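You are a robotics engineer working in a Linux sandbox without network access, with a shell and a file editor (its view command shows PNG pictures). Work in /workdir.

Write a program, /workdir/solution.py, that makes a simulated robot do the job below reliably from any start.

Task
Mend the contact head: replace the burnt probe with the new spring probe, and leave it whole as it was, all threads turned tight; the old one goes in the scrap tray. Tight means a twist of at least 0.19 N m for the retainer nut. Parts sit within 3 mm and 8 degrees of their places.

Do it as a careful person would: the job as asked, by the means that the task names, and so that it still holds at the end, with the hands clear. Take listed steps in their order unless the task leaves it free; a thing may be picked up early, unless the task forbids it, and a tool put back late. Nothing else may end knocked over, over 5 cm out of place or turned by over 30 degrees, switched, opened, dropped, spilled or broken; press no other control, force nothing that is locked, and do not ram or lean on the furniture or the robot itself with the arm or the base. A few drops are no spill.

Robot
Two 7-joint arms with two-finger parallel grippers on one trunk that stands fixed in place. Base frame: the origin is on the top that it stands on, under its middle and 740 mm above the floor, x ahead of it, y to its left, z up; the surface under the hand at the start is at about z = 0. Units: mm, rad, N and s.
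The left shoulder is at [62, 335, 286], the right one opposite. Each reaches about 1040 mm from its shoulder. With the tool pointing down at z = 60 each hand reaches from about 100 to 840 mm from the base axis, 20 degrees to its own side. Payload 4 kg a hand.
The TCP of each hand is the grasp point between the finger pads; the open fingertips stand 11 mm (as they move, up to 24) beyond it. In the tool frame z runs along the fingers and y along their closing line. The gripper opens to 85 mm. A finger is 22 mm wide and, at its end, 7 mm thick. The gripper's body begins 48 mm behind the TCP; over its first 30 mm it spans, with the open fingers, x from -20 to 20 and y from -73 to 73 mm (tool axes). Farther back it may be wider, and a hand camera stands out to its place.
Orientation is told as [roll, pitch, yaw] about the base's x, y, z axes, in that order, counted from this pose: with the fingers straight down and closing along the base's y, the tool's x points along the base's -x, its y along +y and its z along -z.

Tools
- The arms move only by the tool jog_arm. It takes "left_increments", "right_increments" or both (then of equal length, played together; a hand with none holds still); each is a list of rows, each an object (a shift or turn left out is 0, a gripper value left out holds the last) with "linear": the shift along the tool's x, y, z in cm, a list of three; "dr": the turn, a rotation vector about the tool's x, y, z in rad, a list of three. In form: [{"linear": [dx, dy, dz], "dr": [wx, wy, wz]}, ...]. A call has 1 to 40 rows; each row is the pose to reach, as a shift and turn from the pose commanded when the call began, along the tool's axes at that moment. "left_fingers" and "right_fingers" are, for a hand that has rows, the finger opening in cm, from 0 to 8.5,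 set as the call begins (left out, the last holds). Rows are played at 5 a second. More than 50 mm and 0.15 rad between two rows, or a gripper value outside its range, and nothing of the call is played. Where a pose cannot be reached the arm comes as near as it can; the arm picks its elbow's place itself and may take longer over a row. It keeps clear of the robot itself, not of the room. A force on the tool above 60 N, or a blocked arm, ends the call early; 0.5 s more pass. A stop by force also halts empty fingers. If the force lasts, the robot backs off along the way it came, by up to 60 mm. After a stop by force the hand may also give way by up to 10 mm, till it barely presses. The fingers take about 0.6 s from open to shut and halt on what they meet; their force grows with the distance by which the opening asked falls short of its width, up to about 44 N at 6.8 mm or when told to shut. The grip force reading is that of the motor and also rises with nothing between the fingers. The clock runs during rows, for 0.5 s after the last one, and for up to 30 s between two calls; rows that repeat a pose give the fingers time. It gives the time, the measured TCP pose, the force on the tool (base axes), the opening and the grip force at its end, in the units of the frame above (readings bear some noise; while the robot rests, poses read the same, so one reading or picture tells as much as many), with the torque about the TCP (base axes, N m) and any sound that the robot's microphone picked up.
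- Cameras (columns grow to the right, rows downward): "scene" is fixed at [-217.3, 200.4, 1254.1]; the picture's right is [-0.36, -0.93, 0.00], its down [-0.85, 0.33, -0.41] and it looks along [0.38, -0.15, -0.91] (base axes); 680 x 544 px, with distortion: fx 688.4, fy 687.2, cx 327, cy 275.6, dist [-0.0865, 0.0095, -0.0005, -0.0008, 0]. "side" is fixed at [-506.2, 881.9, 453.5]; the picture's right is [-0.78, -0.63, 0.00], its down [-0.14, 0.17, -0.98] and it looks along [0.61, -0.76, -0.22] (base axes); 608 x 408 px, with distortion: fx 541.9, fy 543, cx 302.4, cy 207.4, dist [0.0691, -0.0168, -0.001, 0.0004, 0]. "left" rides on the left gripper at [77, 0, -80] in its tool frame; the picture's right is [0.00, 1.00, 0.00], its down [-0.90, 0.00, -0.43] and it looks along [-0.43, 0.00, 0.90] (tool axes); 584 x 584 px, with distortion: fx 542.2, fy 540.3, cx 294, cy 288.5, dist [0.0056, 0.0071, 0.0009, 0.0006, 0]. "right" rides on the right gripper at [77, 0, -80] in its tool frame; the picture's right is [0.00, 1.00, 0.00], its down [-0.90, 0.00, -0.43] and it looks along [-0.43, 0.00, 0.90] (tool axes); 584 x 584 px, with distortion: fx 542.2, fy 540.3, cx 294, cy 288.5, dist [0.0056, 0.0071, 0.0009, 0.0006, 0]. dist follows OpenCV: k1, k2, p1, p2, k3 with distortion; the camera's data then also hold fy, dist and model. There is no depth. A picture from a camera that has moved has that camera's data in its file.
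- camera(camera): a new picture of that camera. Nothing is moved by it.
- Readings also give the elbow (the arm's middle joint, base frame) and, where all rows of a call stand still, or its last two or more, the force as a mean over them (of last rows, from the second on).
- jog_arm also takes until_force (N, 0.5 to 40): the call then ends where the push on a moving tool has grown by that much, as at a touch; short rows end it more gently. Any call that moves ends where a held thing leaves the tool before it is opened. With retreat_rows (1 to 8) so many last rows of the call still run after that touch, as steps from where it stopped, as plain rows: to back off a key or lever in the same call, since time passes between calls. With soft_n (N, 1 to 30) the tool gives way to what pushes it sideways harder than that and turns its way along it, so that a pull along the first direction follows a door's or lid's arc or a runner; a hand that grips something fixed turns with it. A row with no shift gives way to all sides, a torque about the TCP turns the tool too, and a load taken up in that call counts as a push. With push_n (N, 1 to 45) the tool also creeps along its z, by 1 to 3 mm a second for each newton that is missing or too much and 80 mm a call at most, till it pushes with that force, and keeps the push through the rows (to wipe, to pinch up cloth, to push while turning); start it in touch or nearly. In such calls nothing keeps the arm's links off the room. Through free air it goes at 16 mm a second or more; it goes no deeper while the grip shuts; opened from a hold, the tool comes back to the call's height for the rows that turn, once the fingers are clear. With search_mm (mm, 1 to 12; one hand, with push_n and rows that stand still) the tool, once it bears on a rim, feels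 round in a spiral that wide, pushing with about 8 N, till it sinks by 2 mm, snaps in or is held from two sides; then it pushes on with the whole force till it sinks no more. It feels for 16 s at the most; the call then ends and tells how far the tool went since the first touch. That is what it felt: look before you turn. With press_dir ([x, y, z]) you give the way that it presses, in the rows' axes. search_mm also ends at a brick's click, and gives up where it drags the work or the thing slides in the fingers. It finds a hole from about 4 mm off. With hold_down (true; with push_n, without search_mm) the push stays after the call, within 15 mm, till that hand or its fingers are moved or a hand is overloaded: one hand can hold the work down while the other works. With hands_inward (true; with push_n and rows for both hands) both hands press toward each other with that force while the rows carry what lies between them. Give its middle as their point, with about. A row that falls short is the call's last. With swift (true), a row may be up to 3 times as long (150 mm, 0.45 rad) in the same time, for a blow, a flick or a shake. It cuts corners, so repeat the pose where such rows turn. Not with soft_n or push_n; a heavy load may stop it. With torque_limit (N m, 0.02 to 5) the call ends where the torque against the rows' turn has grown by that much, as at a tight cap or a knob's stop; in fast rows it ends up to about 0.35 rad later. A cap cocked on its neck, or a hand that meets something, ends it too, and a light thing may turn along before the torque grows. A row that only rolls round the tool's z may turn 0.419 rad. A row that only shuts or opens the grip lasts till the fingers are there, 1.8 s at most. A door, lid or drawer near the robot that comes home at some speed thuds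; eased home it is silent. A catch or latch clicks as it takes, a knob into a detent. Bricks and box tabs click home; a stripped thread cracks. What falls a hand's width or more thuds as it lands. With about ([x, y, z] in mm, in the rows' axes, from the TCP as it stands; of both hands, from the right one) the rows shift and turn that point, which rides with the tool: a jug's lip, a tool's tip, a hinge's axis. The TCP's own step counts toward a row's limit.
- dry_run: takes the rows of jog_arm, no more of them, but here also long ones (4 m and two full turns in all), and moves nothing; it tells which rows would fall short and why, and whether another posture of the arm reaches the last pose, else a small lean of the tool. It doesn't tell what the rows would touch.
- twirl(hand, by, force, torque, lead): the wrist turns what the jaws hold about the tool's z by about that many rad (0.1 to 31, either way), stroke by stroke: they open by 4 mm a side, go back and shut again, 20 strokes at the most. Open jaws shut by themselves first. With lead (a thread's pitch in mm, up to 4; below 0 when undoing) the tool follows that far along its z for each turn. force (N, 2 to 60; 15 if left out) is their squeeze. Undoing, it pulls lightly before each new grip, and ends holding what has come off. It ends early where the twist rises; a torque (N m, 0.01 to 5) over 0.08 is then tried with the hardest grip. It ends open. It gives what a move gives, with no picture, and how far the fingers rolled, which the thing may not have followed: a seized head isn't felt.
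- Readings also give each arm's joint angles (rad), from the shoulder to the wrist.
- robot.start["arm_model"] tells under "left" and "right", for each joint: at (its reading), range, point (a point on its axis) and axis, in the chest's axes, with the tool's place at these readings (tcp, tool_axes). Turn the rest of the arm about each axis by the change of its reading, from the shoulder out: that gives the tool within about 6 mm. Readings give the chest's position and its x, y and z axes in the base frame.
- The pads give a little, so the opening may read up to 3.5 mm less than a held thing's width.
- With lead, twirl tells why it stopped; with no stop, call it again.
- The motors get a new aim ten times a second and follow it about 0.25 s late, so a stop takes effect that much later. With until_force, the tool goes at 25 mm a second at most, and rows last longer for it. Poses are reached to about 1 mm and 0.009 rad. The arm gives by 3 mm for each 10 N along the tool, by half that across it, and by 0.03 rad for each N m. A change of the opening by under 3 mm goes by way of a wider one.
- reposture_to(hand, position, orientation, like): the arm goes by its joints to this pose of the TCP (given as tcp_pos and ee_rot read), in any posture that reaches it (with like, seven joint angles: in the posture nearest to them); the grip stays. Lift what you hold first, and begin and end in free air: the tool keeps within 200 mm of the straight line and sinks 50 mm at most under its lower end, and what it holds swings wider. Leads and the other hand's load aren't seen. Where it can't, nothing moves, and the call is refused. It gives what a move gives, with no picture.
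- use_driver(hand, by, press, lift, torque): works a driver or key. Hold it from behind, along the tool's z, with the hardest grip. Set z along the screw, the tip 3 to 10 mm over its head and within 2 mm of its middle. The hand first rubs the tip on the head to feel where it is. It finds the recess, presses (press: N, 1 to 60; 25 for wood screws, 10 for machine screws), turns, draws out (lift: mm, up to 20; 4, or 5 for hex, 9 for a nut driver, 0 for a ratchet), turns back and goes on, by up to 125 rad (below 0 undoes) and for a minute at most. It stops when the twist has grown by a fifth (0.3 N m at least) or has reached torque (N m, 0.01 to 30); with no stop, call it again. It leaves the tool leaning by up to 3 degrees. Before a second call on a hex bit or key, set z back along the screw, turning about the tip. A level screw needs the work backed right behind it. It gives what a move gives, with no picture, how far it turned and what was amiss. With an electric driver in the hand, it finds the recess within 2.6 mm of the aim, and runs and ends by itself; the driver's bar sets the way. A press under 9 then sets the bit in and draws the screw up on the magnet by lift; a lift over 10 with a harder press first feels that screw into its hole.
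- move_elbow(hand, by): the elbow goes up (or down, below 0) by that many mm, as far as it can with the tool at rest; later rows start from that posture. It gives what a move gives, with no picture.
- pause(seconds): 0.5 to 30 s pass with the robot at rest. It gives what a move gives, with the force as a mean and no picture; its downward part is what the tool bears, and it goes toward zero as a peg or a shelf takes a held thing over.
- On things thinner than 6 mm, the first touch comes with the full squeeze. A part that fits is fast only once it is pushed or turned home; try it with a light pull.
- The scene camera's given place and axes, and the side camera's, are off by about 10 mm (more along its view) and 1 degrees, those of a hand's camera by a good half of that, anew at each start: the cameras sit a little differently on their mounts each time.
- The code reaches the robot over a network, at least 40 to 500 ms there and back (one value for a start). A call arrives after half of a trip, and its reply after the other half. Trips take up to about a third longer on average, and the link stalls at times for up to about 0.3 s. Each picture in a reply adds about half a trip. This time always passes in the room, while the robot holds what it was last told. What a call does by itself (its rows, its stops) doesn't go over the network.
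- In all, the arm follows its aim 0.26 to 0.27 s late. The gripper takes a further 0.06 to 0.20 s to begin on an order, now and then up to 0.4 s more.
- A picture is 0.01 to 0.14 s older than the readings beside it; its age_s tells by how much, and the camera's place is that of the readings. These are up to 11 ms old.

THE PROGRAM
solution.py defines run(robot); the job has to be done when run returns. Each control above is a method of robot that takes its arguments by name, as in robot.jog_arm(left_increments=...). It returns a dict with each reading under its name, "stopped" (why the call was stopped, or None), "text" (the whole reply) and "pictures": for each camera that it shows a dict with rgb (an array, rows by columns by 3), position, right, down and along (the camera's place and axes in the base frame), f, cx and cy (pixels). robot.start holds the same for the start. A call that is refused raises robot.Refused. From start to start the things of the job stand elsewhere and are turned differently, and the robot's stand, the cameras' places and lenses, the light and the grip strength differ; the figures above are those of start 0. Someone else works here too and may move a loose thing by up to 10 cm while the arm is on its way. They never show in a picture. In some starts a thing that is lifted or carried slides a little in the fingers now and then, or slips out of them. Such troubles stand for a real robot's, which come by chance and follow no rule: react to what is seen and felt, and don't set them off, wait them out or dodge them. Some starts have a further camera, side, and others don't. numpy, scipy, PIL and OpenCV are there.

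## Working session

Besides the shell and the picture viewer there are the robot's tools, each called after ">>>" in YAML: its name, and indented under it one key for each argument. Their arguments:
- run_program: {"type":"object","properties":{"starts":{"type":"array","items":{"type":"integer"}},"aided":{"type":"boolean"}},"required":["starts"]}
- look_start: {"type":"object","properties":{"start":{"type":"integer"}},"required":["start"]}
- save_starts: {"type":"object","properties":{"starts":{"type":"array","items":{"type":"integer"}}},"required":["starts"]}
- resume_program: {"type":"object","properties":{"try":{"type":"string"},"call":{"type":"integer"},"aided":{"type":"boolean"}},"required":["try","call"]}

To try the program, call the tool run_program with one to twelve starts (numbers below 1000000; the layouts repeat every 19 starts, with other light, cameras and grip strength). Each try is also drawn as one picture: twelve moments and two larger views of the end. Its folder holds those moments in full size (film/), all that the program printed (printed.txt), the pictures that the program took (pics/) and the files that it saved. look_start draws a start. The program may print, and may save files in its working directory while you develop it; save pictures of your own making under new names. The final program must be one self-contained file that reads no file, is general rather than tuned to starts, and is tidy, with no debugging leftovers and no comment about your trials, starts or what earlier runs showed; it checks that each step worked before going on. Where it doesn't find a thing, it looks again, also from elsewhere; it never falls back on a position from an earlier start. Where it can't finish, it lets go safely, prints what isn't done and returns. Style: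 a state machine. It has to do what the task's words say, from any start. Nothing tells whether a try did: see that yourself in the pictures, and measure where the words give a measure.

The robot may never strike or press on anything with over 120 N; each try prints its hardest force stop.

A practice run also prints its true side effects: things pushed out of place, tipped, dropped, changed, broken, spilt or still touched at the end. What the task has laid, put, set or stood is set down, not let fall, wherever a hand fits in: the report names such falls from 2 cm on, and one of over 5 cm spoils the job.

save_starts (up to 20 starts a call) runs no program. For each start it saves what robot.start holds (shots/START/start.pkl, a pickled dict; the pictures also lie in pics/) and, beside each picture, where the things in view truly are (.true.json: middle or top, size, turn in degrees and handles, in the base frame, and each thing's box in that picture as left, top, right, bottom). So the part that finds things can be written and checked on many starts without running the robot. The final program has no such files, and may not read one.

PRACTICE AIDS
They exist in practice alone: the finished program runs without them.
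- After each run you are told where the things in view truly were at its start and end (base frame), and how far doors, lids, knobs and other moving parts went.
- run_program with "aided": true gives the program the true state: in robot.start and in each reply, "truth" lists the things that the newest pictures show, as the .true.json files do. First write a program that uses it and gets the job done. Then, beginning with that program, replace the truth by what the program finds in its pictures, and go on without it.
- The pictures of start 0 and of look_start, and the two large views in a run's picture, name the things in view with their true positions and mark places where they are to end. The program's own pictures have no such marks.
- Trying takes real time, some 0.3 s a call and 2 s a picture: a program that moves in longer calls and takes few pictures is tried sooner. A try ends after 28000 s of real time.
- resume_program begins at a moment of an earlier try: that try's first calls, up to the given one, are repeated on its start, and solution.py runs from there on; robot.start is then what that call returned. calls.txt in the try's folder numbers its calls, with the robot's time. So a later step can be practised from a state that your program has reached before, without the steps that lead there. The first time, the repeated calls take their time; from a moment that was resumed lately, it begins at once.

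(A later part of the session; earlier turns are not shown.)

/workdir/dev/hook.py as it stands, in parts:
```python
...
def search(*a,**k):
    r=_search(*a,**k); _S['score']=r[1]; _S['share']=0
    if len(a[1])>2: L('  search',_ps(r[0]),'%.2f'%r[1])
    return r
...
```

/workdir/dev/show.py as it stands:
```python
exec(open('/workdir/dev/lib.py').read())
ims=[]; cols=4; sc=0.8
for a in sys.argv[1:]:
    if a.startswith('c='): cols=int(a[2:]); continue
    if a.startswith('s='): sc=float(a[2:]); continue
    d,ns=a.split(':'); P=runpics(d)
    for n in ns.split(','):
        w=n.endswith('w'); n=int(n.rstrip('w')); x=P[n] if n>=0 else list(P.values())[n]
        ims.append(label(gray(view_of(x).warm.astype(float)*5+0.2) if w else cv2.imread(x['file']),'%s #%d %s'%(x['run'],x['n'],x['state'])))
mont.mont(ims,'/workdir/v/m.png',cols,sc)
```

```bash
cd /workdir; for s in 41 44 54; do echo == $s; grep -B7 -A1 "left the tool" runs/012_start$s/log.txt | grep -v "^ \+File\|Traceback\|\^\^\|~~" | head -9 | cut -c1-260; grep "END TRUTH" runs/012_start$s/log.txt | cut -c1-700; done; echo; for s in 39 40; do sed -n '/STATE fit_guard/,$p' runs/012_start$s/log.txt | grep -E "until_force|search|heard"| cut -c1-190,290-; done
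```

```text
== 41
 363.3    #83 jog_arm {'right_increments': 8, 'right_fingers': 4.6} [570.8, -8.7, 159.1]  w 45.8 F [-0.2, -0.9, 0.0] Mz 0.01 q [ 0.82  0.16 -0.48] 
 365.6    #85 jog_arm {'right_increments': 3} [570.0, -10.8, 157.5]  w 45.8 F [-0.4, 0.3, 0.3] Mz 0.01 q [ 0.81  0.16 -0.47] 
 370.5    #87 jog_arm {'right_increments': 16, 'until_force': 8} [568.9, -12.1, 85.7]  w 45.8 F [0.9, 0.0, 0.1] Mz -0.02 q [ 0.89  0.15 -0.46] 
 372.8    #89 jog_arm {'right_increments': 3} [570.6, -10.1, 87.6]  w 45.8 F [-0.2, -0.3, 0.4] Mz -0.01 q [ 0.89  0.15 -0.47] 
 375.0    #91 jog_arm {'right_increments': 1, 'right_fingers': 0.0} [570.7, -10.1, 87.7]  w 23.8 F [0.2, 0.2, 0.2] Mz 0.04 q [ 0.89  0.15 -0.47] 
 378.3    #93 jog_arm {'right_increments': 8, 'until_force': 20} [570.0, -10.3, 109.8] IN[-1.  -0.2 20.8] tilt 1 w 23.8 F [0.6, 0.0, 0.2] Mz -0.01 q [ 0.86  0.15 -0.47] 
 379.7    #94 jog_arm {'right_increments': 4} [570.1, -9.5, 123.9] IN[-0.1  0.6 20.9] tilt 1 w 23.8 F [0.1, -0.4, -1.4] Mz -0.03 q [ 0.85  0.15 -0.47] 
 392.1    #95 jog_arm {'right_increments': 13} [444.0, -97.6, 105.1] IN[ 62.3 -11.7 100.2] tilt 0 w 0.1 F [0.6, 0.4, 0.8] Mz 0.01 q [ 0.57  0.15 -0.48] ['stopped in row 9 (right hand): the held thing left the tool; the commanded pose is now the measured one']
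 392.1 TROUBLE remove_retainer the right arm was stopped: stopped in row 9 (right hand): the held thing left the tool; the commanded pose is now the measured one
 419.2 END TRUTH [('spring probe', ([518.0, -10.0, 55.0], 0.0, 0, [32.0, 78.0])), ('spring probe', ([544.0, -10.0, 55.0], 0.0, 0, [32.0, 78.0])), ('spring probe', ([433.0, -164.0, 6.0], 142.0, 90, [-2.0, 15.0])), ('probe retainer', ([507.0, -89.0, 5.0], -4.0, 0, [0.0, 10.0])), ('retainer nut', ([526.0, -213.0, 12.0], -156.0, 0, [0.0, 23.0])), ('probe guard', ([666.0, -139.0, 31.0], 0.0, 0, [0.0, 62.0])), ('spares block', ([360.0, -10.0, 8.0], 0.0, 0, [0.0, 16.0])), ('leaflet', ([537.0, 199.0, 133.0], 1.0, 0, [0.0, 265.0])), ('scrap tray', ([820.0, 10.0, 15.0], 0.0, 0, [0.0, 30.0]))]
== 44
  66.0   spot new probe [498.98  46.65   0.     9.87] score 0.83 share 0.88 TRUE ([499.0, 47.0, 23.0], 144.0, 0, [0.0, 46.0])
  66.0 STATE remove_guard
  85.4    #38 jog_arm {'right_increments': 27, 'right_fingers': 6.2} [470.0, -9.8, 170.3]  w 61.7 F [-0.7, 0.7, -0.2] Mz 0.01 q [ 0.66  0.57 -0.36] 
  86.5    #39 move_elbow {'hand': 'right', 'by': 200} [470.0, -10.1, 170.5]  w 61.7 F [-0.8, -0.8, -0.5] Mz 0.0 q [ 0.64  0.48 -0.4 ] ['right hand out of reach, approached as far as the arm can: row 1']
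  91.5    #41 jog_arm {'right_increments': 17, 'until_force': 8} [470.4, -10.0, 100.1]  w 61.7 F [-0.7, 0.5, 0.1] Mz -0.02 q [ 0.73  0.43 -0.37] 
  94.3    #43 jog_arm {'right_increments': 1, 'right_fingers': 0.0} [470.4, -10.2, 100.3]  w 40.0 F [-0.5, 0.0, 0.9] Mz 0.05 q [ 0.73  0.43 -0.37] 
  99.3    #45 jog_arm {'right_increments': 17, 'until_force': 20} [470.1, -9.9, 159.9] IN[-0.   0.2 28.9] tilt 0 w 40.0 F [0.0, -1.0, -0.2] Mz 0.01 q [ 0.65  0.46 -0.41] ['heard: pop']
 101.3    #46 jog_arm {'right_increments': 4} [470.1, -10.8, 174.1] IN[  4.1   0.4 100.1] tilt 2 w 0.0 F [0.1, 0.6, -0.8] Mz -0.01 q [ 0.64  0.46 -0.41] ['stopped in row 4 (right hand): the held thing left the tool; the commanded pose is now the measured one']
 101.3 TROUBLE remove_guard the right arm was stopped: stopped in row 4 (right hand): the held thing left the tool; the commanded pose is now the measured one
 127.8 END TRUTH [('spring probe', ([418.0, -10.0, 55.0], 0.0, 0, [32.0, 78.0])), ('spring probe', ([444.0, -10.0, 55.0], 0.0, 0, [32.0, 78.0])), ('spring probe', ([499.0, 47.0, 23.0], 144.0, 0, [0.0, 46.0])), ('spring probe', ([522.0, -10.0, 55.0], 0.0, 0, [32.0, 78.0])), ('probe retainer', ([470.0, -10.0, 67.0], 0.0, 0, [62.0, 72.0])), ('retainer nut', ([470.0, -10.0, 83.0], -1.0, 0, [72.0, 95.0])), ('probe guard', ([474.0, -11.0, 74.0], 0.0, 2, [41.0, 108.0])), ('burnt probe', ([496.0, -10.0, 55.0], 0.0, 0, [32.0, 78.0])), ('spares block', ([260.0, -10.0, 8.0], 0.0, 0, [0.0, 16.0])), ('leaflet', ([596.0, 232.0, 133.0], 17.0, 0, [0.0, 265.0])), ('scrap tray', ([720.0, 10.0, 15.0], 0.0, 0, 
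== 54
 444.2    #122 jog_arm {'right_increments': 13, 'right_fingers': 3.2} [238.7, 49.6, 145.1]  w 32.6 F [0.3, -0.3, -0.6] Mz 0.01 q [ 0.41 -0.42  0.35] 
 446.4    #124 jog_arm {'right_increments': 3} [240.3, 51.0, 145.3]  w 32.6 F [-0.6, -0.1, -0.1] Mz 0.0 q [ 0.41 -0.42  0.36] 
 451.4    #126 jog_arm {'right_increments': 17, 'until_force': 8} [241.7, 50.6, 74.7]  w 32.6 F [0.1, 0.4, -0.8] Mz -0.05 q [ 0.55 -0.33  0.3 ] 
 453.7    #128 jog_arm {'right_increments': 3} [239.9, 50.9, 76.1]  w 32.6 F [0.8, -0.5, -0.3] Mz 0.01 q [ 0.55 -0.33  0.29] 
 455.9    #130 jog_arm {'right_increments': 1, 'right_fingers': 0.0} [239.9, 50.9, 76.0]  w 12.0 F [-0.4, 0.2, -0.1] Mz -0.01 q [ 0.55 -0.33  0.29] 
 460.7    #132 jog_arm {'right_increments': 16, 'until_force': 20} [239.8, 50.6, 128.4]  w 12.0 F [-0.2, -0.2, 0.4] Mz 0.0 q [ 0.44 -0.41  0.34] 
 462.1    #133 jog_arm {'right_increments': 4} [239.7, 50.9, 141.9]  w 12.0 F [-0.2, 0.0, -0.3] Mz 0.02 q [ 0.41 -0.42  0.35] 
 465.4    #134 jog_arm {'right_increments': 15} [260.3, -153.4, 125.3]  w 0.0 F [-0.1, 0.7, 0.6] Mz 0.02 q [ 0.38 -0.86  1.57] ['heard: thud', 'stopped in row 10 (right hand): the held thing left the tool; the commanded pose is now the measured one']
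 465.4 TROUBLE scrap_burnt_probe the right arm was stopped: stopped in row 10 (right hand): the held thing left the tool; the commanded pose is now the measured one
 498.1 END TRUTH [('spring probe', ([240.0, 132.0, 55.0], -90.0, 0, [32.0, 78.0])), ('spring probe', ([240.0, 106.0, 55.0], -90.0, 0, [32.0, 78.0])), ('spring probe', ([367.0, 124.0, 23.0], 146.0, 0, [0.0, 46.0])), ('probe retainer', ([353.0, -17.0, 5.0], -90.0, 0, [0.0, 10.0])), ('retainer nut', ([336.0, 224.0, 12.0], -103.0, 0, [0.0, 23.0])), ('probe guard', ([112.0, 127.0, 31.0], -90.0, 0, [0.0, 62.0])), ('burnt probe', ([240.0, -32.0, 11.0], -38.0, 77, [-2.0, 23.0])), ('scrap tray', ([260.0, -170.0, 15.0], -90.0, 0, [0.0, 30.0])), ('leaflet', ([500.0, 2.0, 133.0], -92.0, 0, [0.0, 265.0])), ('spares block', ([240.0, 290.0, 8.0], -90.0, 0, [0.0, 16.0]))]

 829.5    #277 jog_arm {'right_increments': 17, 'until_force': 6} [178.3, 19.3, 59.5]  w 62.1 F [0.5, 0.5, 0.6] Mz -0.02 q [ 0.57 -0.26  0.05] 
 860.4    #296 jog_arm {'right_increments': 40, 'until_force': 5} [289.1, 131.6, 106.8] IN[ 0.4 -0.2 29.8] tilt 0 w 39.9 F [-0.4, -0.5, 2.2] Mz 0.01 q [ 0.72 -0.3   0.26] 
 861.4    #297 jog_arm {'right_increments': 9, 'until_force': 5} [289.1, 131.5, 106.9] IN[ 0.5 -0.1 29.9] tilt 0 w 39.9 F [-0.1, 0.1, 0.9] Mz -0.05 q [ 0.72 -0.3   0.27] ["stopped in row 2 (the row's line, as far along as the tool got"]
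 866.1    #299 jog_arm {'right_increments': 3, 'push_n': 8, 'search_mm': 4} [289.7, 130.3, 101.0] IN[-0.1  0.2 30. ] tilt 0 w 39.9 F [0.0, 0.6, 0.9] Mz 0.03 q [ 0.73 -0.3   0.26] ['the right: it sank and bears again, or is held from two sides; the commanded pose is now the measured one']
 867.5    #300 jog_arm {'right_increments': 6, 'until_force': 5} [289.7, 130.3, 101.0] IN[-0.1  0.2 30. ] tilt 0 w 39.9 F [0.0, 0.4, 0.2] Mz -0.06 q [ 0.73 -0.3   0.26] ["stopped in row 4 (rhe row's line, as far along as the tool got"]
 871.5    #302 jog_arm {'right_increments': 12, 'until_force': 20} [289.7, 130.3, 101.0] IN[-0.1  0.2 30. ] tilt 0 w 39.9 F [-0.7, -5.9, 15.4] Mz -0.02 q [ 0.73 -0.3   0.26] 
 964.1    #298 jog_arm {'right_increments': 17, 'until_force': 6} [128.4, 91.7, 62.0]  w 61.9 F [-0.1, -0.7, -0.2] Mz -0.01 q [ 0.64 -0.19 -0.01] 
 997.0    #315 jog_arm {'right_increments': 40, 'until_force': 5} [239.0, -22.1, 106.1] IN[ 0.1  0.1 29.1] tilt 0 w 40.1 F [0.8, -0.3, 0.7] Mz -0.02 q [ 0.43 -0.18  0.41] ["stopped in row 40n the row's line, as far along as the tool got"]
1000.8    #317 jog_arm {'right_increments': 3, 'push_n': 8, 'search_mm': 4} [240.0, -20.5, 100.0] IN[ 0.5 -0.  29. ] tilt 0 w 40.1 F [1.3, 0.3, 0.8] Mz -0.03 q [ 0.45 -0.17  0.4 ] ['the righ: it sank and bears again, or is held from two sides; the commanded pose is now the measured one']
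1002.3    #318 jog_arm {'right_increments': 7, 'until_force': 5} [240.0, -20.4, 100.0] IN[ 0.4 -0.  29. ] tilt 0 w 40.1 F [0.5, 0.3, 0.0] Mz 0.03 q [ 0.45 -0.17  0.4 ] ["stopped in row 4 (rie row's line, as far along as the tool got"]
1006.3    #320 jog_arm {'right_increments': 13, 'until_force': 20} [240.0, -20.4, 100.0] IN[ 0.4 -0.  29. ] tilt 0 w 40.1 F [0.1, -1.0, 0.8] Mz -0.04 q [ 0.45 -0.17  0.4 ] ["stopped in row 1on the row's line, as far along as the tool got"]
```

```bash
cd /workdir; cat > dev/slides.py <<'EOF'
import sys,re,glob,numpy as np
for f in sorted(glob.glob('/workdir/runs/%s*/log.txt'%sys.argv[1])):
    last=None; st=''; out=[]
    for l in open(f):
        if 'STATE' in l: st=l.split()[-1]
        m=re.search(r'#(\d+) (\w+) .*\] IN\[(.*?)\] tilt (\S+)',l)
        if m:
            p=np.array(m[3].split(),float); 
            if last is not None and (np.abs(p-last[0]).max()>1.8 or abs(float(m[4])-last[1])>2) and "fingers'" not in l: out.append('  %s #%s %s tilt %s->%s'%(st,m[1],(p-last[0]).round(1),last[1],m[4]))
            last=p,float(m[4])
        elif re.search(r'#\d+ (jog|twirl)',l): last=None
    print(f.split('/')[-2],*out,sep='\n')
EOF
python3 dev/slides.py 012; grep -h "search_mm" runs/012*/log.txt | cut -c1-200; grep -c "NO WAY" runs/012*/log.txt | tr '\n' ' '
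```

```text
012_start39
012_start40
012_start41
  remove_retainer #95 [ 62.4 -12.3  79.3] tilt 1.0->0
012_start42
012_start43
012_start44
  remove_guard #46 [ 4.1  0.2 71.2] tilt 0.0->2
012_start45
012_start46
012_start48
012_start49
  remove_retainer #106 [ 0.8 -0.5  2.3] tilt 0.0->0
012_start53
012_start54
 866.1    #299 jog_arm {'right_increments': 3, 'push_n': 8, 'search_mm': 4} [289.7, 130.3, 101.0] IN[-0.1  0.2 30. ] tilt 0 w 39.9 F [0.0, 0.6, 0.9] Mz 0.03 q [ 0.73 -0.3   0.26] ['the right tool went
1000.8    #317 jog_arm {'right_increments': 3, 'push_n': 8, 'search_mm': 4} [240.0, -20.5, 100.0] IN[ 0.5 -0.  29. ] tilt 0 w 40.1 F [1.3, 0.3, 0.8] Mz -0.03 q [ 0.45 -0.17  0.4 ] ['the right tool wen
 618.5    #241 jog_arm {'right_increments': 3, 'push_n': 8, 'search_mm': 4} [289.3, -232.3, 88.6] IN[-0.9 -0.  21.6] tilt 0 w 23.9 F [-0.1, -0.4, 0.9] Mz 0.02 q [ 0.33 -0.32  1.67] ['the right tool we
 911.5    #316 jog_arm {'right_increments': 3, 'push_n': 8, 'search_mm': 4} [290.1, -233.7, 101.6] IN[ 0.8  0.3 30.6] tilt 0 w 39.9 F [0.7, 0.4, 0.9] Mz 0.0 q [ 0.34 -0.67  1.47] ['the right tool went
 896.8    #270 jog_arm {'right_increments': 3, 'push_n': 8, 'search_mm': 4} [240.0, 80.1, 100.8] IN[-0.2 -0.1 29.8] tilt 0 w 39.9 F [1.4, -0.5, 0.6] Mz 0.05 q [ 0.61 -0.34  0.17] ['the right tool went
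 557.3    #196 jog_arm {'right_increments': 3, 'push_n': 8, 'search_mm': 4} [495.8, -10.1, 74.1] IN[-1.   0.1 19.1] tilt 1 w 12.1 F [0.1, -4.7, 8.8] Mz -0.02 q [ 0.78  0.02 -0.59] ['the right tool wen
 889.8    #307 jog_arm {'right_increments': 3, 'push_n': 8, 'search_mm': 4} [470.9, -10.1, 101.4] IN[-1.  -0.1 30.4] tilt 0 w 40.0 F [3.2, 0.3, -1.1] Mz 0.13 q [ 0.71  0.04 -0.64] ['the right tool wen
runs/012_start39/log.txt:0 runs/012_start40/log.txt:0 runs/012_start41/log.txt:0 runs/012_start42/log.txt:0 runs/012_start43/log.txt:0 runs/012_start44/log.txt:0 runs/012_start45/log.txt:0 runs/012_start46/log.txt:0 runs/012_start48/log.txt:0 runs/012_start49/log.txt:0 runs/012_start53/log.txt:0 runs/012_start54/log.txt:0 
```

```bash
cd /workdir; cat > dev/stats.py <<'EOF'
import sys,re,glob,numpy as np,collections
np.set_printoptions(precision=2,suppress=True,linewidth=200)
A=collections.defaultdict(list)
arr=lambda s:np.array(s.replace(',',' ').split(),float)
for f in sorted(glob.glob('/workdir/runs/%s*/log.txt'%sys.argv[1])):
    run=f.split('/')[-2]; n=0
    for l in open(f):
        m=re.search(r'look #(\d+)',l)
        if m: n=m[1]
        m=re.search(r'confirm (.*?) exp \[(.*?)\] got (\[.*?\]|None) share (\S+) TRUE (?:\(\[(.*?)\], (\S+), (\S+),|None)',l)
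        if m:
            if m[5] is None: print(run,n,m[1],'no truth',m[3]); continue
            t=arr(m[5]); e=arr(m[2])
            if m[3]=='None' or np.abs(e[:2]-t[:2]).max()>3: print(run,n,m[1],'got',m[3],'share',m[4],'exp-true',e[:2]-t[:2],'tilt',m[7])
            if m[3]!='None': A['confirm '+m[1]].append(np.r_[np.hypot(*(arr(m[3][1:-1])[:2]-t[:2])),float(m[4])])
        m=re.search(r'grip (.*?) was.*share (\S+) centre was \[(.*?)\] fit \[(.*?)\] TRUE \(\[(.*?)\]',l)
        if m:
            t=arr(m[5]); a=arr(m[3])-t; b=arr(m[4])-t
            A['grip '+m[1]].append([np.hypot(*a[:2]),abs(a[2]),np.hypot(*b[:2]),abs(b[2]),float(m[2])])
        m=re.search(r'calibrate (\d+) \[(.*?)\] share (\S+) .*TRUE \(\[(.*?)\]',l)
        if m: A['cal'].append([np.hypot(*(arr(m[2])[:2]-arr(m[4])[:2])),float(m[3]),int(m[1])])
for k,v in A.items(): v=np.array(v); print(k,len(v),'min',v.min(0),'med',np.median(v,0),'max',v.max(0))
EOF
python3 dev/stats.py 012; grep -h "brass \[" runs/012*/log.txt | cut -c10- | tr '\n' ' '; grep -h -A2 REFUSED runs/012_start45/log.txt | cut -c1-200;  grep -h -B3 REFUSED runs/012_start45/log.txt | cut -c1-200
```

```text
012_start39 151 burnt probe got None share 0.00 exp-true [-0.76  0.33] tilt 0
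012_start40 155 burnt probe got None share 0.00 exp-true [-0.61  0.13] tilt 0
012_start40 300 guard got None share 0.24 exp-true [0. 0.] tilt 0
012_start42 147 burnt probe got None share 0.00 exp-true [-0.04 -0.56] tilt 0
012_start43 62 guard got None share 0.50 exp-true [ 0.38 -0.22] tilt 0
012_start43 149 burnt probe got None share 0.00 exp-true [-0.7  -0.27] tilt 0
012_start45 142 burnt probe got None share 0.00 exp-true [-0.43 -0.08] tilt 0
012_start48 135 burnt probe got None share 0.00 exp-true [ 0.56 -0.2 ] tilt 0
012_start49 149 burnt probe got None share 0.00 exp-true [ 0.24 -0.09] tilt 0
cal 12 min [0.08 0.85 9.  ] med [ 0.17  0.88 10.  ] max [ 0.41  0.95 11.  ]
grip guard 16 min [0.04 0.   0.06 1.65 0.22] med [0.4  0.2  0.3  6.37 0.87] max [ 0.76  0.6   0.96 18.21  0.95]
confirm guard 19 min [0.09 0.53] med [0.58 0.83] max [2.22 1.  ]
grip nut 16 min [0.34 0.1  0.25 0.03 0.69] med [0.73 0.5  0.63 0.51 0.81] max [1.36 2.   6.04 5.94 0.9 ]
confirm nut 21 min [0.18 0.89] med [0.8 1. ] max [1.33 1.  ]
grip retainer 15 min [0.25 0.   0.14 0.06 0.29] med [0.5  0.3  0.51 0.79 0.84] max [1.33 1.8  1.71 3.68 0.88]
confirm retainer 20 min [0.12 0.92] med [0.47 0.98] max [0.92 1.  ]
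grip burnt probe 9 min [0.15 0.1  0.3  0.1  0.  ] med [0.53 0.21 0.65 0.21 0.  ] max [0.74 0.69 0.82 0.68 1.  ]
confirm new probe 10 min [0.1  0.91] med [0.45 0.97] max [0.84 1.  ]
grip new probe 5 min [0.29 0.1  0.4  0.03 0.  ] med [0.46 0.2  0.46 0.2  0.96] max [0.81 0.5  0.74 0.46 1.  ]
confirm burnt probe 2 min [0.45 0.81] med [0.47 0.88] max [0.48 0.94]
brass [0.91 0.01 0.91 0.91] brass [0.92 0.99 0.92 0.9 ] brass [0.9  0.   0.9  0.88] brass [0.9  0.96 0.89 0.9 ] brass [0.91 0.01 0.89 0.91] brass [0.88 0.   0.87 0.89] brass [0.86 0.89 0.88 0.88] brass [0.92 0.   0.93 0.91] brass [0.91 0.03 0.88 0.89] brass [0.91 0.89 0.86 0.88] brass [0.91 0.   0.91 0.88] brass [0.9  0.   0.87 0.89] brass [0.89 0.   0.91 0.89] brass [0.89 0.89 0.92 0.89] brass [0.88 0.   0.89 0.87]  555.6 REFUSED reposture_to it found no way there; nothing moved
 555.6 Traceback (most recent call last):
  File "solution.py", line 1467, in run
 554.4   look #190 [-149.7  -164.6   339.2    -2.73    0.44]
 554.4   spot burnt probe None score 0.36 share 0.00 TRUE None
 555.6    #191 jog_arm {'right_increments': 1} [-149.7, -164.6, 339.2]  w 84.8 F [0.7, -0.4, 0.5] Mz 0.01 q [-0.16 -0.09  1.73] 
 555.6 REFUSED reposture_to it found no way there; nothing moved
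```

```bash
cd /workdir; python3 dev/show.py 012_start54:-1,-2,-4 012_start41:-1,-4 012_start44:-1,-2,-6
```

```text
(no output)
```

View /workdir/v/m.png

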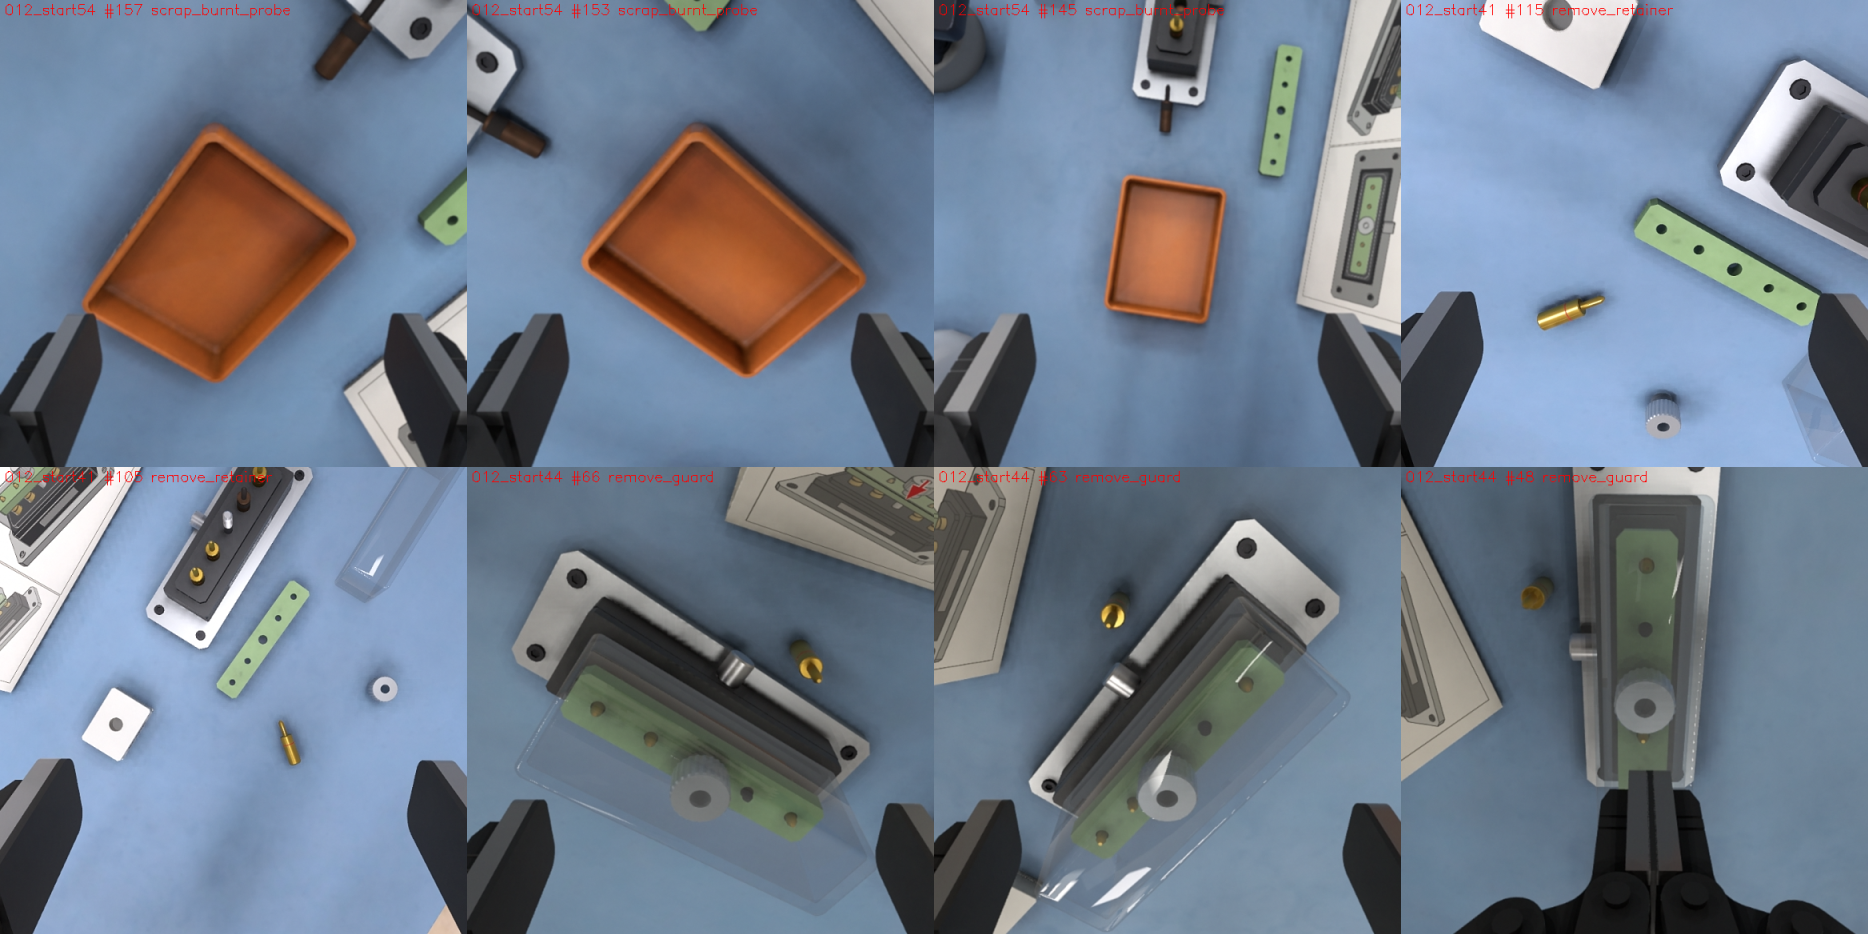

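```bash
cd /workdir && ls && wc -l src/* dev/* && cat build.sh && cat src/a_base.py src/b_parts.py src/c_view.py
```

```text
build.sh
dev
pics
runs
shots
solution.py
src
start0
v
   74 src/a_base.py
   85 src/b_parts.py
   99 src/c_view.py
  206 src/d_fit.py
  243 src/e_arm.py
   67 src/f_space.py
  152 src/g_place.py
  196 src/h_hand.py
  250 src/i_job.py
   11 dev/a1.py
   51 dev/a2.py
   26 dev/a3.py
   26 dev/data.py
   18 dev/e1.py
   43 dev/e2.py
   32 dev/e3.py
   52 dev/e4.py
   18 dev/e5.py
   20 dev/e6.py
   56 dev/e7.py
   22 dev/geo.py
  104 dev/hook.py
   38 dev/lib.py
   22 dev/mont.py
   10 dev/show.py
   12 dev/slides.py
   22 dev/stats.py
   66 dev/xlib.py
 2021 total
#!/bin/bash
cd /workdir
cat src/?_*.py > solution.py
[ "$1" = dev ] && cat dev/hook.py >> solution.py
python3 -c "import ast;ast.parse(open('/workdir/solution.py').read())" && wc -l solution.py
"""Mend the contact head: swap its burnt probe for the new one and close it again.

Units are mm, rad and N. A pose is a 4 x 4 matrix in the base frame, whose
z = 0 is the bench top. A part's own frame has its origin in the middle of its
underside, x along its length and z up. A stance is a tool pose with a level
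closing line, given as (x, y, z, heading, tilt): the heading is the side on
which the hand camera stands, and the tilt swings the fingers toward that side.
"""
import itertools

import cv2
import numpy as np
from scipy.optimize import least_squares, minimize
from scipy.spatial.transform import Rotation


class Trouble(Exception):
    """A step did not work."""


# ---------------------------------------------------------------- geometry

def frame(x=0.0, y=0.0, z=0.0, yaw=0.0, pitch=0.0, roll=0.0):
    """The pose at (x, y, z), turned about z, then its own y, then its own x."""
    pose = np.eye(4)
    pose[:3, :3] = Rotation.from_euler('ZYX', [yaw, pitch, roll]).as_matrix()
    pose[:3, 3] = x, y, z
    return pose


def moved(pose, points):
    return np.asarray(points, float) @ pose[:3, :3].T + pose[:3, 3]


def inverse(pose):
    return np.linalg.inv(pose)


def wrap(angle, period=2 * np.pi):
    return (angle + period / 2) % period - period / 2


def yaw_of(pose):
    return np.arctan2(pose[1, 0], pose[0, 0])


def length(vectors):
    return np.linalg.norm(vectors, axis=-1)


def tool_poses(stances):
    """The tool's pose for each stance."""
    stances = np.asarray(stances, float)
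    ch, sh = np.cos(stances[..., 3]), np.sin(stances[..., 3])
    ct, st = np.cos(stances[..., 4]), np.sin(stances[..., 4])
    poses = np.zeros(stances.shape[:-1] + (4, 4))
    poses[..., :3, 0] = np.stack([ch * ct, sh * ct, st], -1)
    poses[..., :2, 1] = np.stack([sh, -ch], -1)
    poses[..., :3, 2] = np.stack([ch * st, sh * st, -ct], -1)
    poses[..., :3, 3] = stances[..., :3]
    poses[..., 3, 3] = 1
    return poses


def stance_of(pose):
    """The stance nearest to a tool pose."""
    return np.r_[pose[:3, 3], np.arctan2(pose[0, 1], -pose[1, 1]),
                 np.arctan2(pose[2, 0], -pose[2, 2])]


def raised(stances, by):
    return np.asarray(stances, float) + np.array([0, 0, by, 0, 0])


# ---------------------------------------------------------------- the things of the job

def prism(outline, bottom, top):
    return np.array([[x, y, z] for z in (bottom, top) for x, y in outline], float)


def slab(long, wide, bottom, top, chamfer=0.0):
    a, b = long / 2, wide / 2
    corner = [(a, b - chamfer), (a - chamfer, b)] if chamfer else [(a, b)]
    return prism([(x * i, y * j) for x, y in corner for i in (1, -1) for j in (1, -1)], bottom, top)


def drum(radius, bottom, top, x=0.0, y=0.0):
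    angles = np.linspace(0, 2 * np.pi, 24, endpoint=False)
    return prism(np.c_[x + radius * np.cos(angles), y + radius * np.sin(angles)], bottom, top)


class Shape:
    """A thing as a few convex pieces; its face is what shows in the colour that tells it from the bench."""

    def __init__(self, name, colour, pieces, face=None):
        self.name, self.colour, self.pieces, self.face = name, colour, pieces, face or pieces
        self.bounds = [(piece.min(0), piece.max(0)) for piece in pieces]
        self.corners = np.concatenate(pieces)
        self.size = np.ptp(self.corners, axis=0)
        self.round = abs(self.size[0] - self.size[1]) < 0.1

    def at(self, pose):
        return [moved(pose, piece) for piece in self.pieces]

    def solids(self, pose):
        return [(pose @ frame(*(low + high) / 2), (high - low) / 2, 0.0) for low, high in self.bounds]


class Part(Shape):
    """A shape that is handled: how far over its underside the fingers end, and how wide they open for it."""

    def __init__(self, name, colour, pieces, tips, opening, face=None):
        super().__init__(name, colour, pieces, face)
        self.tips, self.opening, self.width = tips, opening, self.size[1]


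class Tray(Shape):
    FLOOR = 4.0

    def __init__(self):
        super().__init__('scrap tray', 'orange', [slab(130, 100, 0, 30, 6)])

    def solids(self, pose):
        return ([(pose @ frame(x, 0, 15), np.array([4, 50, 15]), 0.0) for x in (-61, 61)]
                + [(pose @ frame(0, y, 15), np.array([65, 4, 15]), 0.0) for y in (-46, 46)])


class Leaflet(Shape):
    """A sheet that leans back from its front edge, the local x axis, onto a leg."""

    LEAN = 0.47

    def __init__(self):
        self.sheet = frame(roll=-self.LEAN)
        super().__init__('leaflet', 'paper', [moved(self.sheet, slab(420, 1, 0, 297))])

    def solids(self, pose):
        return [(pose @ self.sheet @ frame(0, 1, 148), np.array([210, 2, 149]), 0.0),
                (pose @ frame(0, 140, 80), np.array([210, 55, 80]), 0.0),
                (pose @ frame(0, 105, 10), np.array([210, 90, 10]), 0.0)]


PROBE_PIECES = [drum(6, 0, 30), np.r_[drum(2.5, 30, 43), drum(1, 46, 46)]]
GUARD = Part('guard', 'haze', [np.r_[slab(146, 40, 0, 58, 3), slab(140, 34, 62, 62, 3)]], tips=38.0, opening=62)
NUT = Part('nut', 'grey', [drum(12, 0, 23)], tips=9.3, opening=46, face=[drum(12, 23, 23)])
RETAINER = Part('retainer', 'green', [slab(130, 24, 0, 10, 4)], tips=1.8, opening=46)
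OLD = Part('burnt probe', 'dark', PROBE_PIECES, tips=17.5, opening=32)
NEW = Part('new probe', 'brass', PROBE_PIECES, tips=17.5, opening=36)
TRAY = Tray()
BLOCK = Shape('spares block', 'paper', [slab(60, 44, 0, 16)])
HEAD = Shape('contact head', 'thing', [slab(208, 72, 0, 10, 6), slab(156, 52, 10, 40, 3),
                                       slab(136, 32, 40, 46, 3), slab(16, 92, 14, 30), slab(116, 12, 46, 80)])
LEAFLET = Leaflet()

SEATS = {GUARD: 40.0, NUT: 72.0, RETAINER: 62.0, OLD: 32.0, NEW: 32.0}   # heights on the head
SOCKETS = (-52.0, -26.0, 26.0, 52.0)                                     # along the head
BOLTS = [drum(4.8, 11.2, 11.2, x, y) for x in (-92.0, 92.0) for y in (-24.0, 24.0)]


# ---------------------------------------------------------------- pictures

def ramp(values, zero, one):
    return np.clip((values - zero) / (one - zero), 0, 1)


def camera_pose(picture):
    pose = np.eye(4)
    pose[:3, :3] = Rotation.from_matrix(np.transpose([picture[key] for key in ('right', 'down', 'along')])).as_matrix()
    pose[:3, 3] = picture['position']
    return pose


def sample(image, pixels):
    """The image's values at these (column, row) places; zero outside it."""
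    flat = np.nan_to_num(pixels.reshape(-1, 2), nan=-9).astype(np.float32)
    padded = np.pad(flat, ((0, -len(flat) % 512), (0, 0))).reshape(-1, 512, 2)
    return cv2.remap(image, padded, None, cv2.INTER_LINEAR).ravel()[:len(flat)].reshape(pixels.shape[:-1])


def finger_pieces(opening):
    """The parts of the gripper that its own camera sees, in the tool frame."""
    side, tip = opening / 2, finger_tip(opening)
    right = [prism([(x, y) for x in (-11.5, 11.5) for y in (side, side + 8)], tip - 40, tip + 1),
             np.r_[prism([(x, side + y) for x in (-12, 12) for y in (8, 13)], tip - 40, tip - 8),
                   prism([(x, side + y) for x in (-14, 14) for y in (3, 22)], tip - 50, tip - 32)],
             np.r_[prism([(x, side + y) for x in (-20, 20) for y in (3, 26)], tip - 60, tip - 38),
                   prism([(x, y) for x in (-20, 20) for y in (20, 78)], -70, tip - 70)]]
    return right + [piece * [1, -1, 1] for piece in right]


class View:
    """A picture with its camera, and its colours as measured against the blue bench mat."""

    def __init__(self, picture, arm=None):
        self.arm = arm
        self.given = camera_pose(picture)
        self.tool, self.opening = (arm.pose.copy(), arm.width) if arm else (None, None)
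        self.focal = np.array([picture['f'], picture.get('fy', picture['f'])])
        self.centre = np.array([picture['cx'], picture['cy']])
        self.distortion = picture.get('dist', [0] * 5)
        logs = np.log(cv2.GaussianBlur(picture['rgb'].astype(np.float32), (0, 0), 0.7) + 6)
        red, green, blue = np.moveaxis(logs, -1, 0)
        warm, verdant, light = (red - blue) / 2, green - (red + blue) / 2, logs.mean(-1)
        mat = warm < min(-0.085, np.percentile(warm, 10) + 0.05)
        if mat.mean() < 0.01:
            mat = warm <= np.percentile(warm, 1)
        self.warm, self.verdant, self.light = (
            (image - np.median(image[mat])).astype(np.float16) for image in (warm, verdant, light))

    @property
    def camera(self):
        return self.tool @ self.arm.mount if self.arm else self.given

    def colour(self, name):
        """How well each pixel matches a colour, from 0 to 1."""
        warm, verdant, light = (image.astype(np.float32) for image in (self.warm, self.verdant, self.light))
        neutral = ramp(np.abs(verdant), 0.09, 0.05) * ramp(warm, 0.4, 0.3)
        return {'bench': lambda: ramp(np.hypot(warm, verdant), 0.1, 0.04),
                'thing': lambda: ramp(warm, 0.01, 0.17),
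                'haze': lambda: ramp(cv2.GaussianBlur(warm, (0, 0), 1), 0.006, 0.03) * neutral,
                'grey': lambda: ramp(warm, 0.02, 0.14) * neutral * ramp(light, -1.1, -0.8),
                'paper': lambda: ramp(warm, 0.03, 0.18) * neutral * ramp(light, -0.6, -0.3),
                'green': lambda: ramp(verdant, 0.02, 0.14) * ramp(warm, 0.5, 0.38),
                'brass': lambda: ramp(verdant, 0.02, 0.12) * ramp(warm, 0.08, 0.25),
                'orange': lambda: ramp(warm, 0.15, 0.55) * ramp(verdant, 0.12, 0.05),
                'dark': lambda: ramp(light, 0.2, -1.2)}[name]()

    def pixels(self, points):
        """Where points given in the camera's frame appear; nan far outside the picture."""
        flat = points[..., :2] / np.maximum(points[..., 2:], 1)
        x, y, square = flat[..., 0], flat[..., 1], (flat ** 2).sum(-1)
        k1, k2, p1, p2, k3 = self.distortion
        near = np.minimum(square, 0.8)
        gain = 1 + near * (k1 + near * (k2 + near * k3))
        shift = np.stack([2 * p1 * x * y + p2 * (square + 2 * x * x), p1 * (square + 2 * y * y) + 2 * p2 * x * y], -1)
        return (flat * gain[..., None] + shift * (square < 0.8)[..., None]) * self.focal + self.centre

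    def project(self, points):
        return self.pixels(moved(inverse(self.camera), points))

    def cover(self, pieces, margin=0):
        """A mask of what convex pieces, given in the base frame, cover in the picture."""
        mask = np.zeros(self.warm.shape, np.uint8)
        for piece in pieces:
            points = moved(inverse(self.camera), piece)
            ahead = points[:, 2] > 20
            cuts = [a + (b - a) * (a[2] - 20) / (a[2] - b[2]) for a in points[ahead] for b in points[~ahead]]
            if ahead.any():
                corners = np.round(self.pixels(np.array([*points[ahead], *cuts]))).astype(np.int32)
                cv2.fillConvexPoly(mask, cv2.convexHull(corners), 1)
        return cv2.dilate(mask, np.ones((2 * margin + 1, 2 * margin + 1), np.uint8))

    def open_to_view(self, hiding=(), margin=3):
        """1 where neither the camera's own fingers nor the hiding pieces show."""
        fingers = [moved(self.tool, piece) for piece in finger_pieces(self.opening)] if self.arm else []
        return (1 - self.cover([*fingers, *hiding], margin)).astype(np.float32)
```

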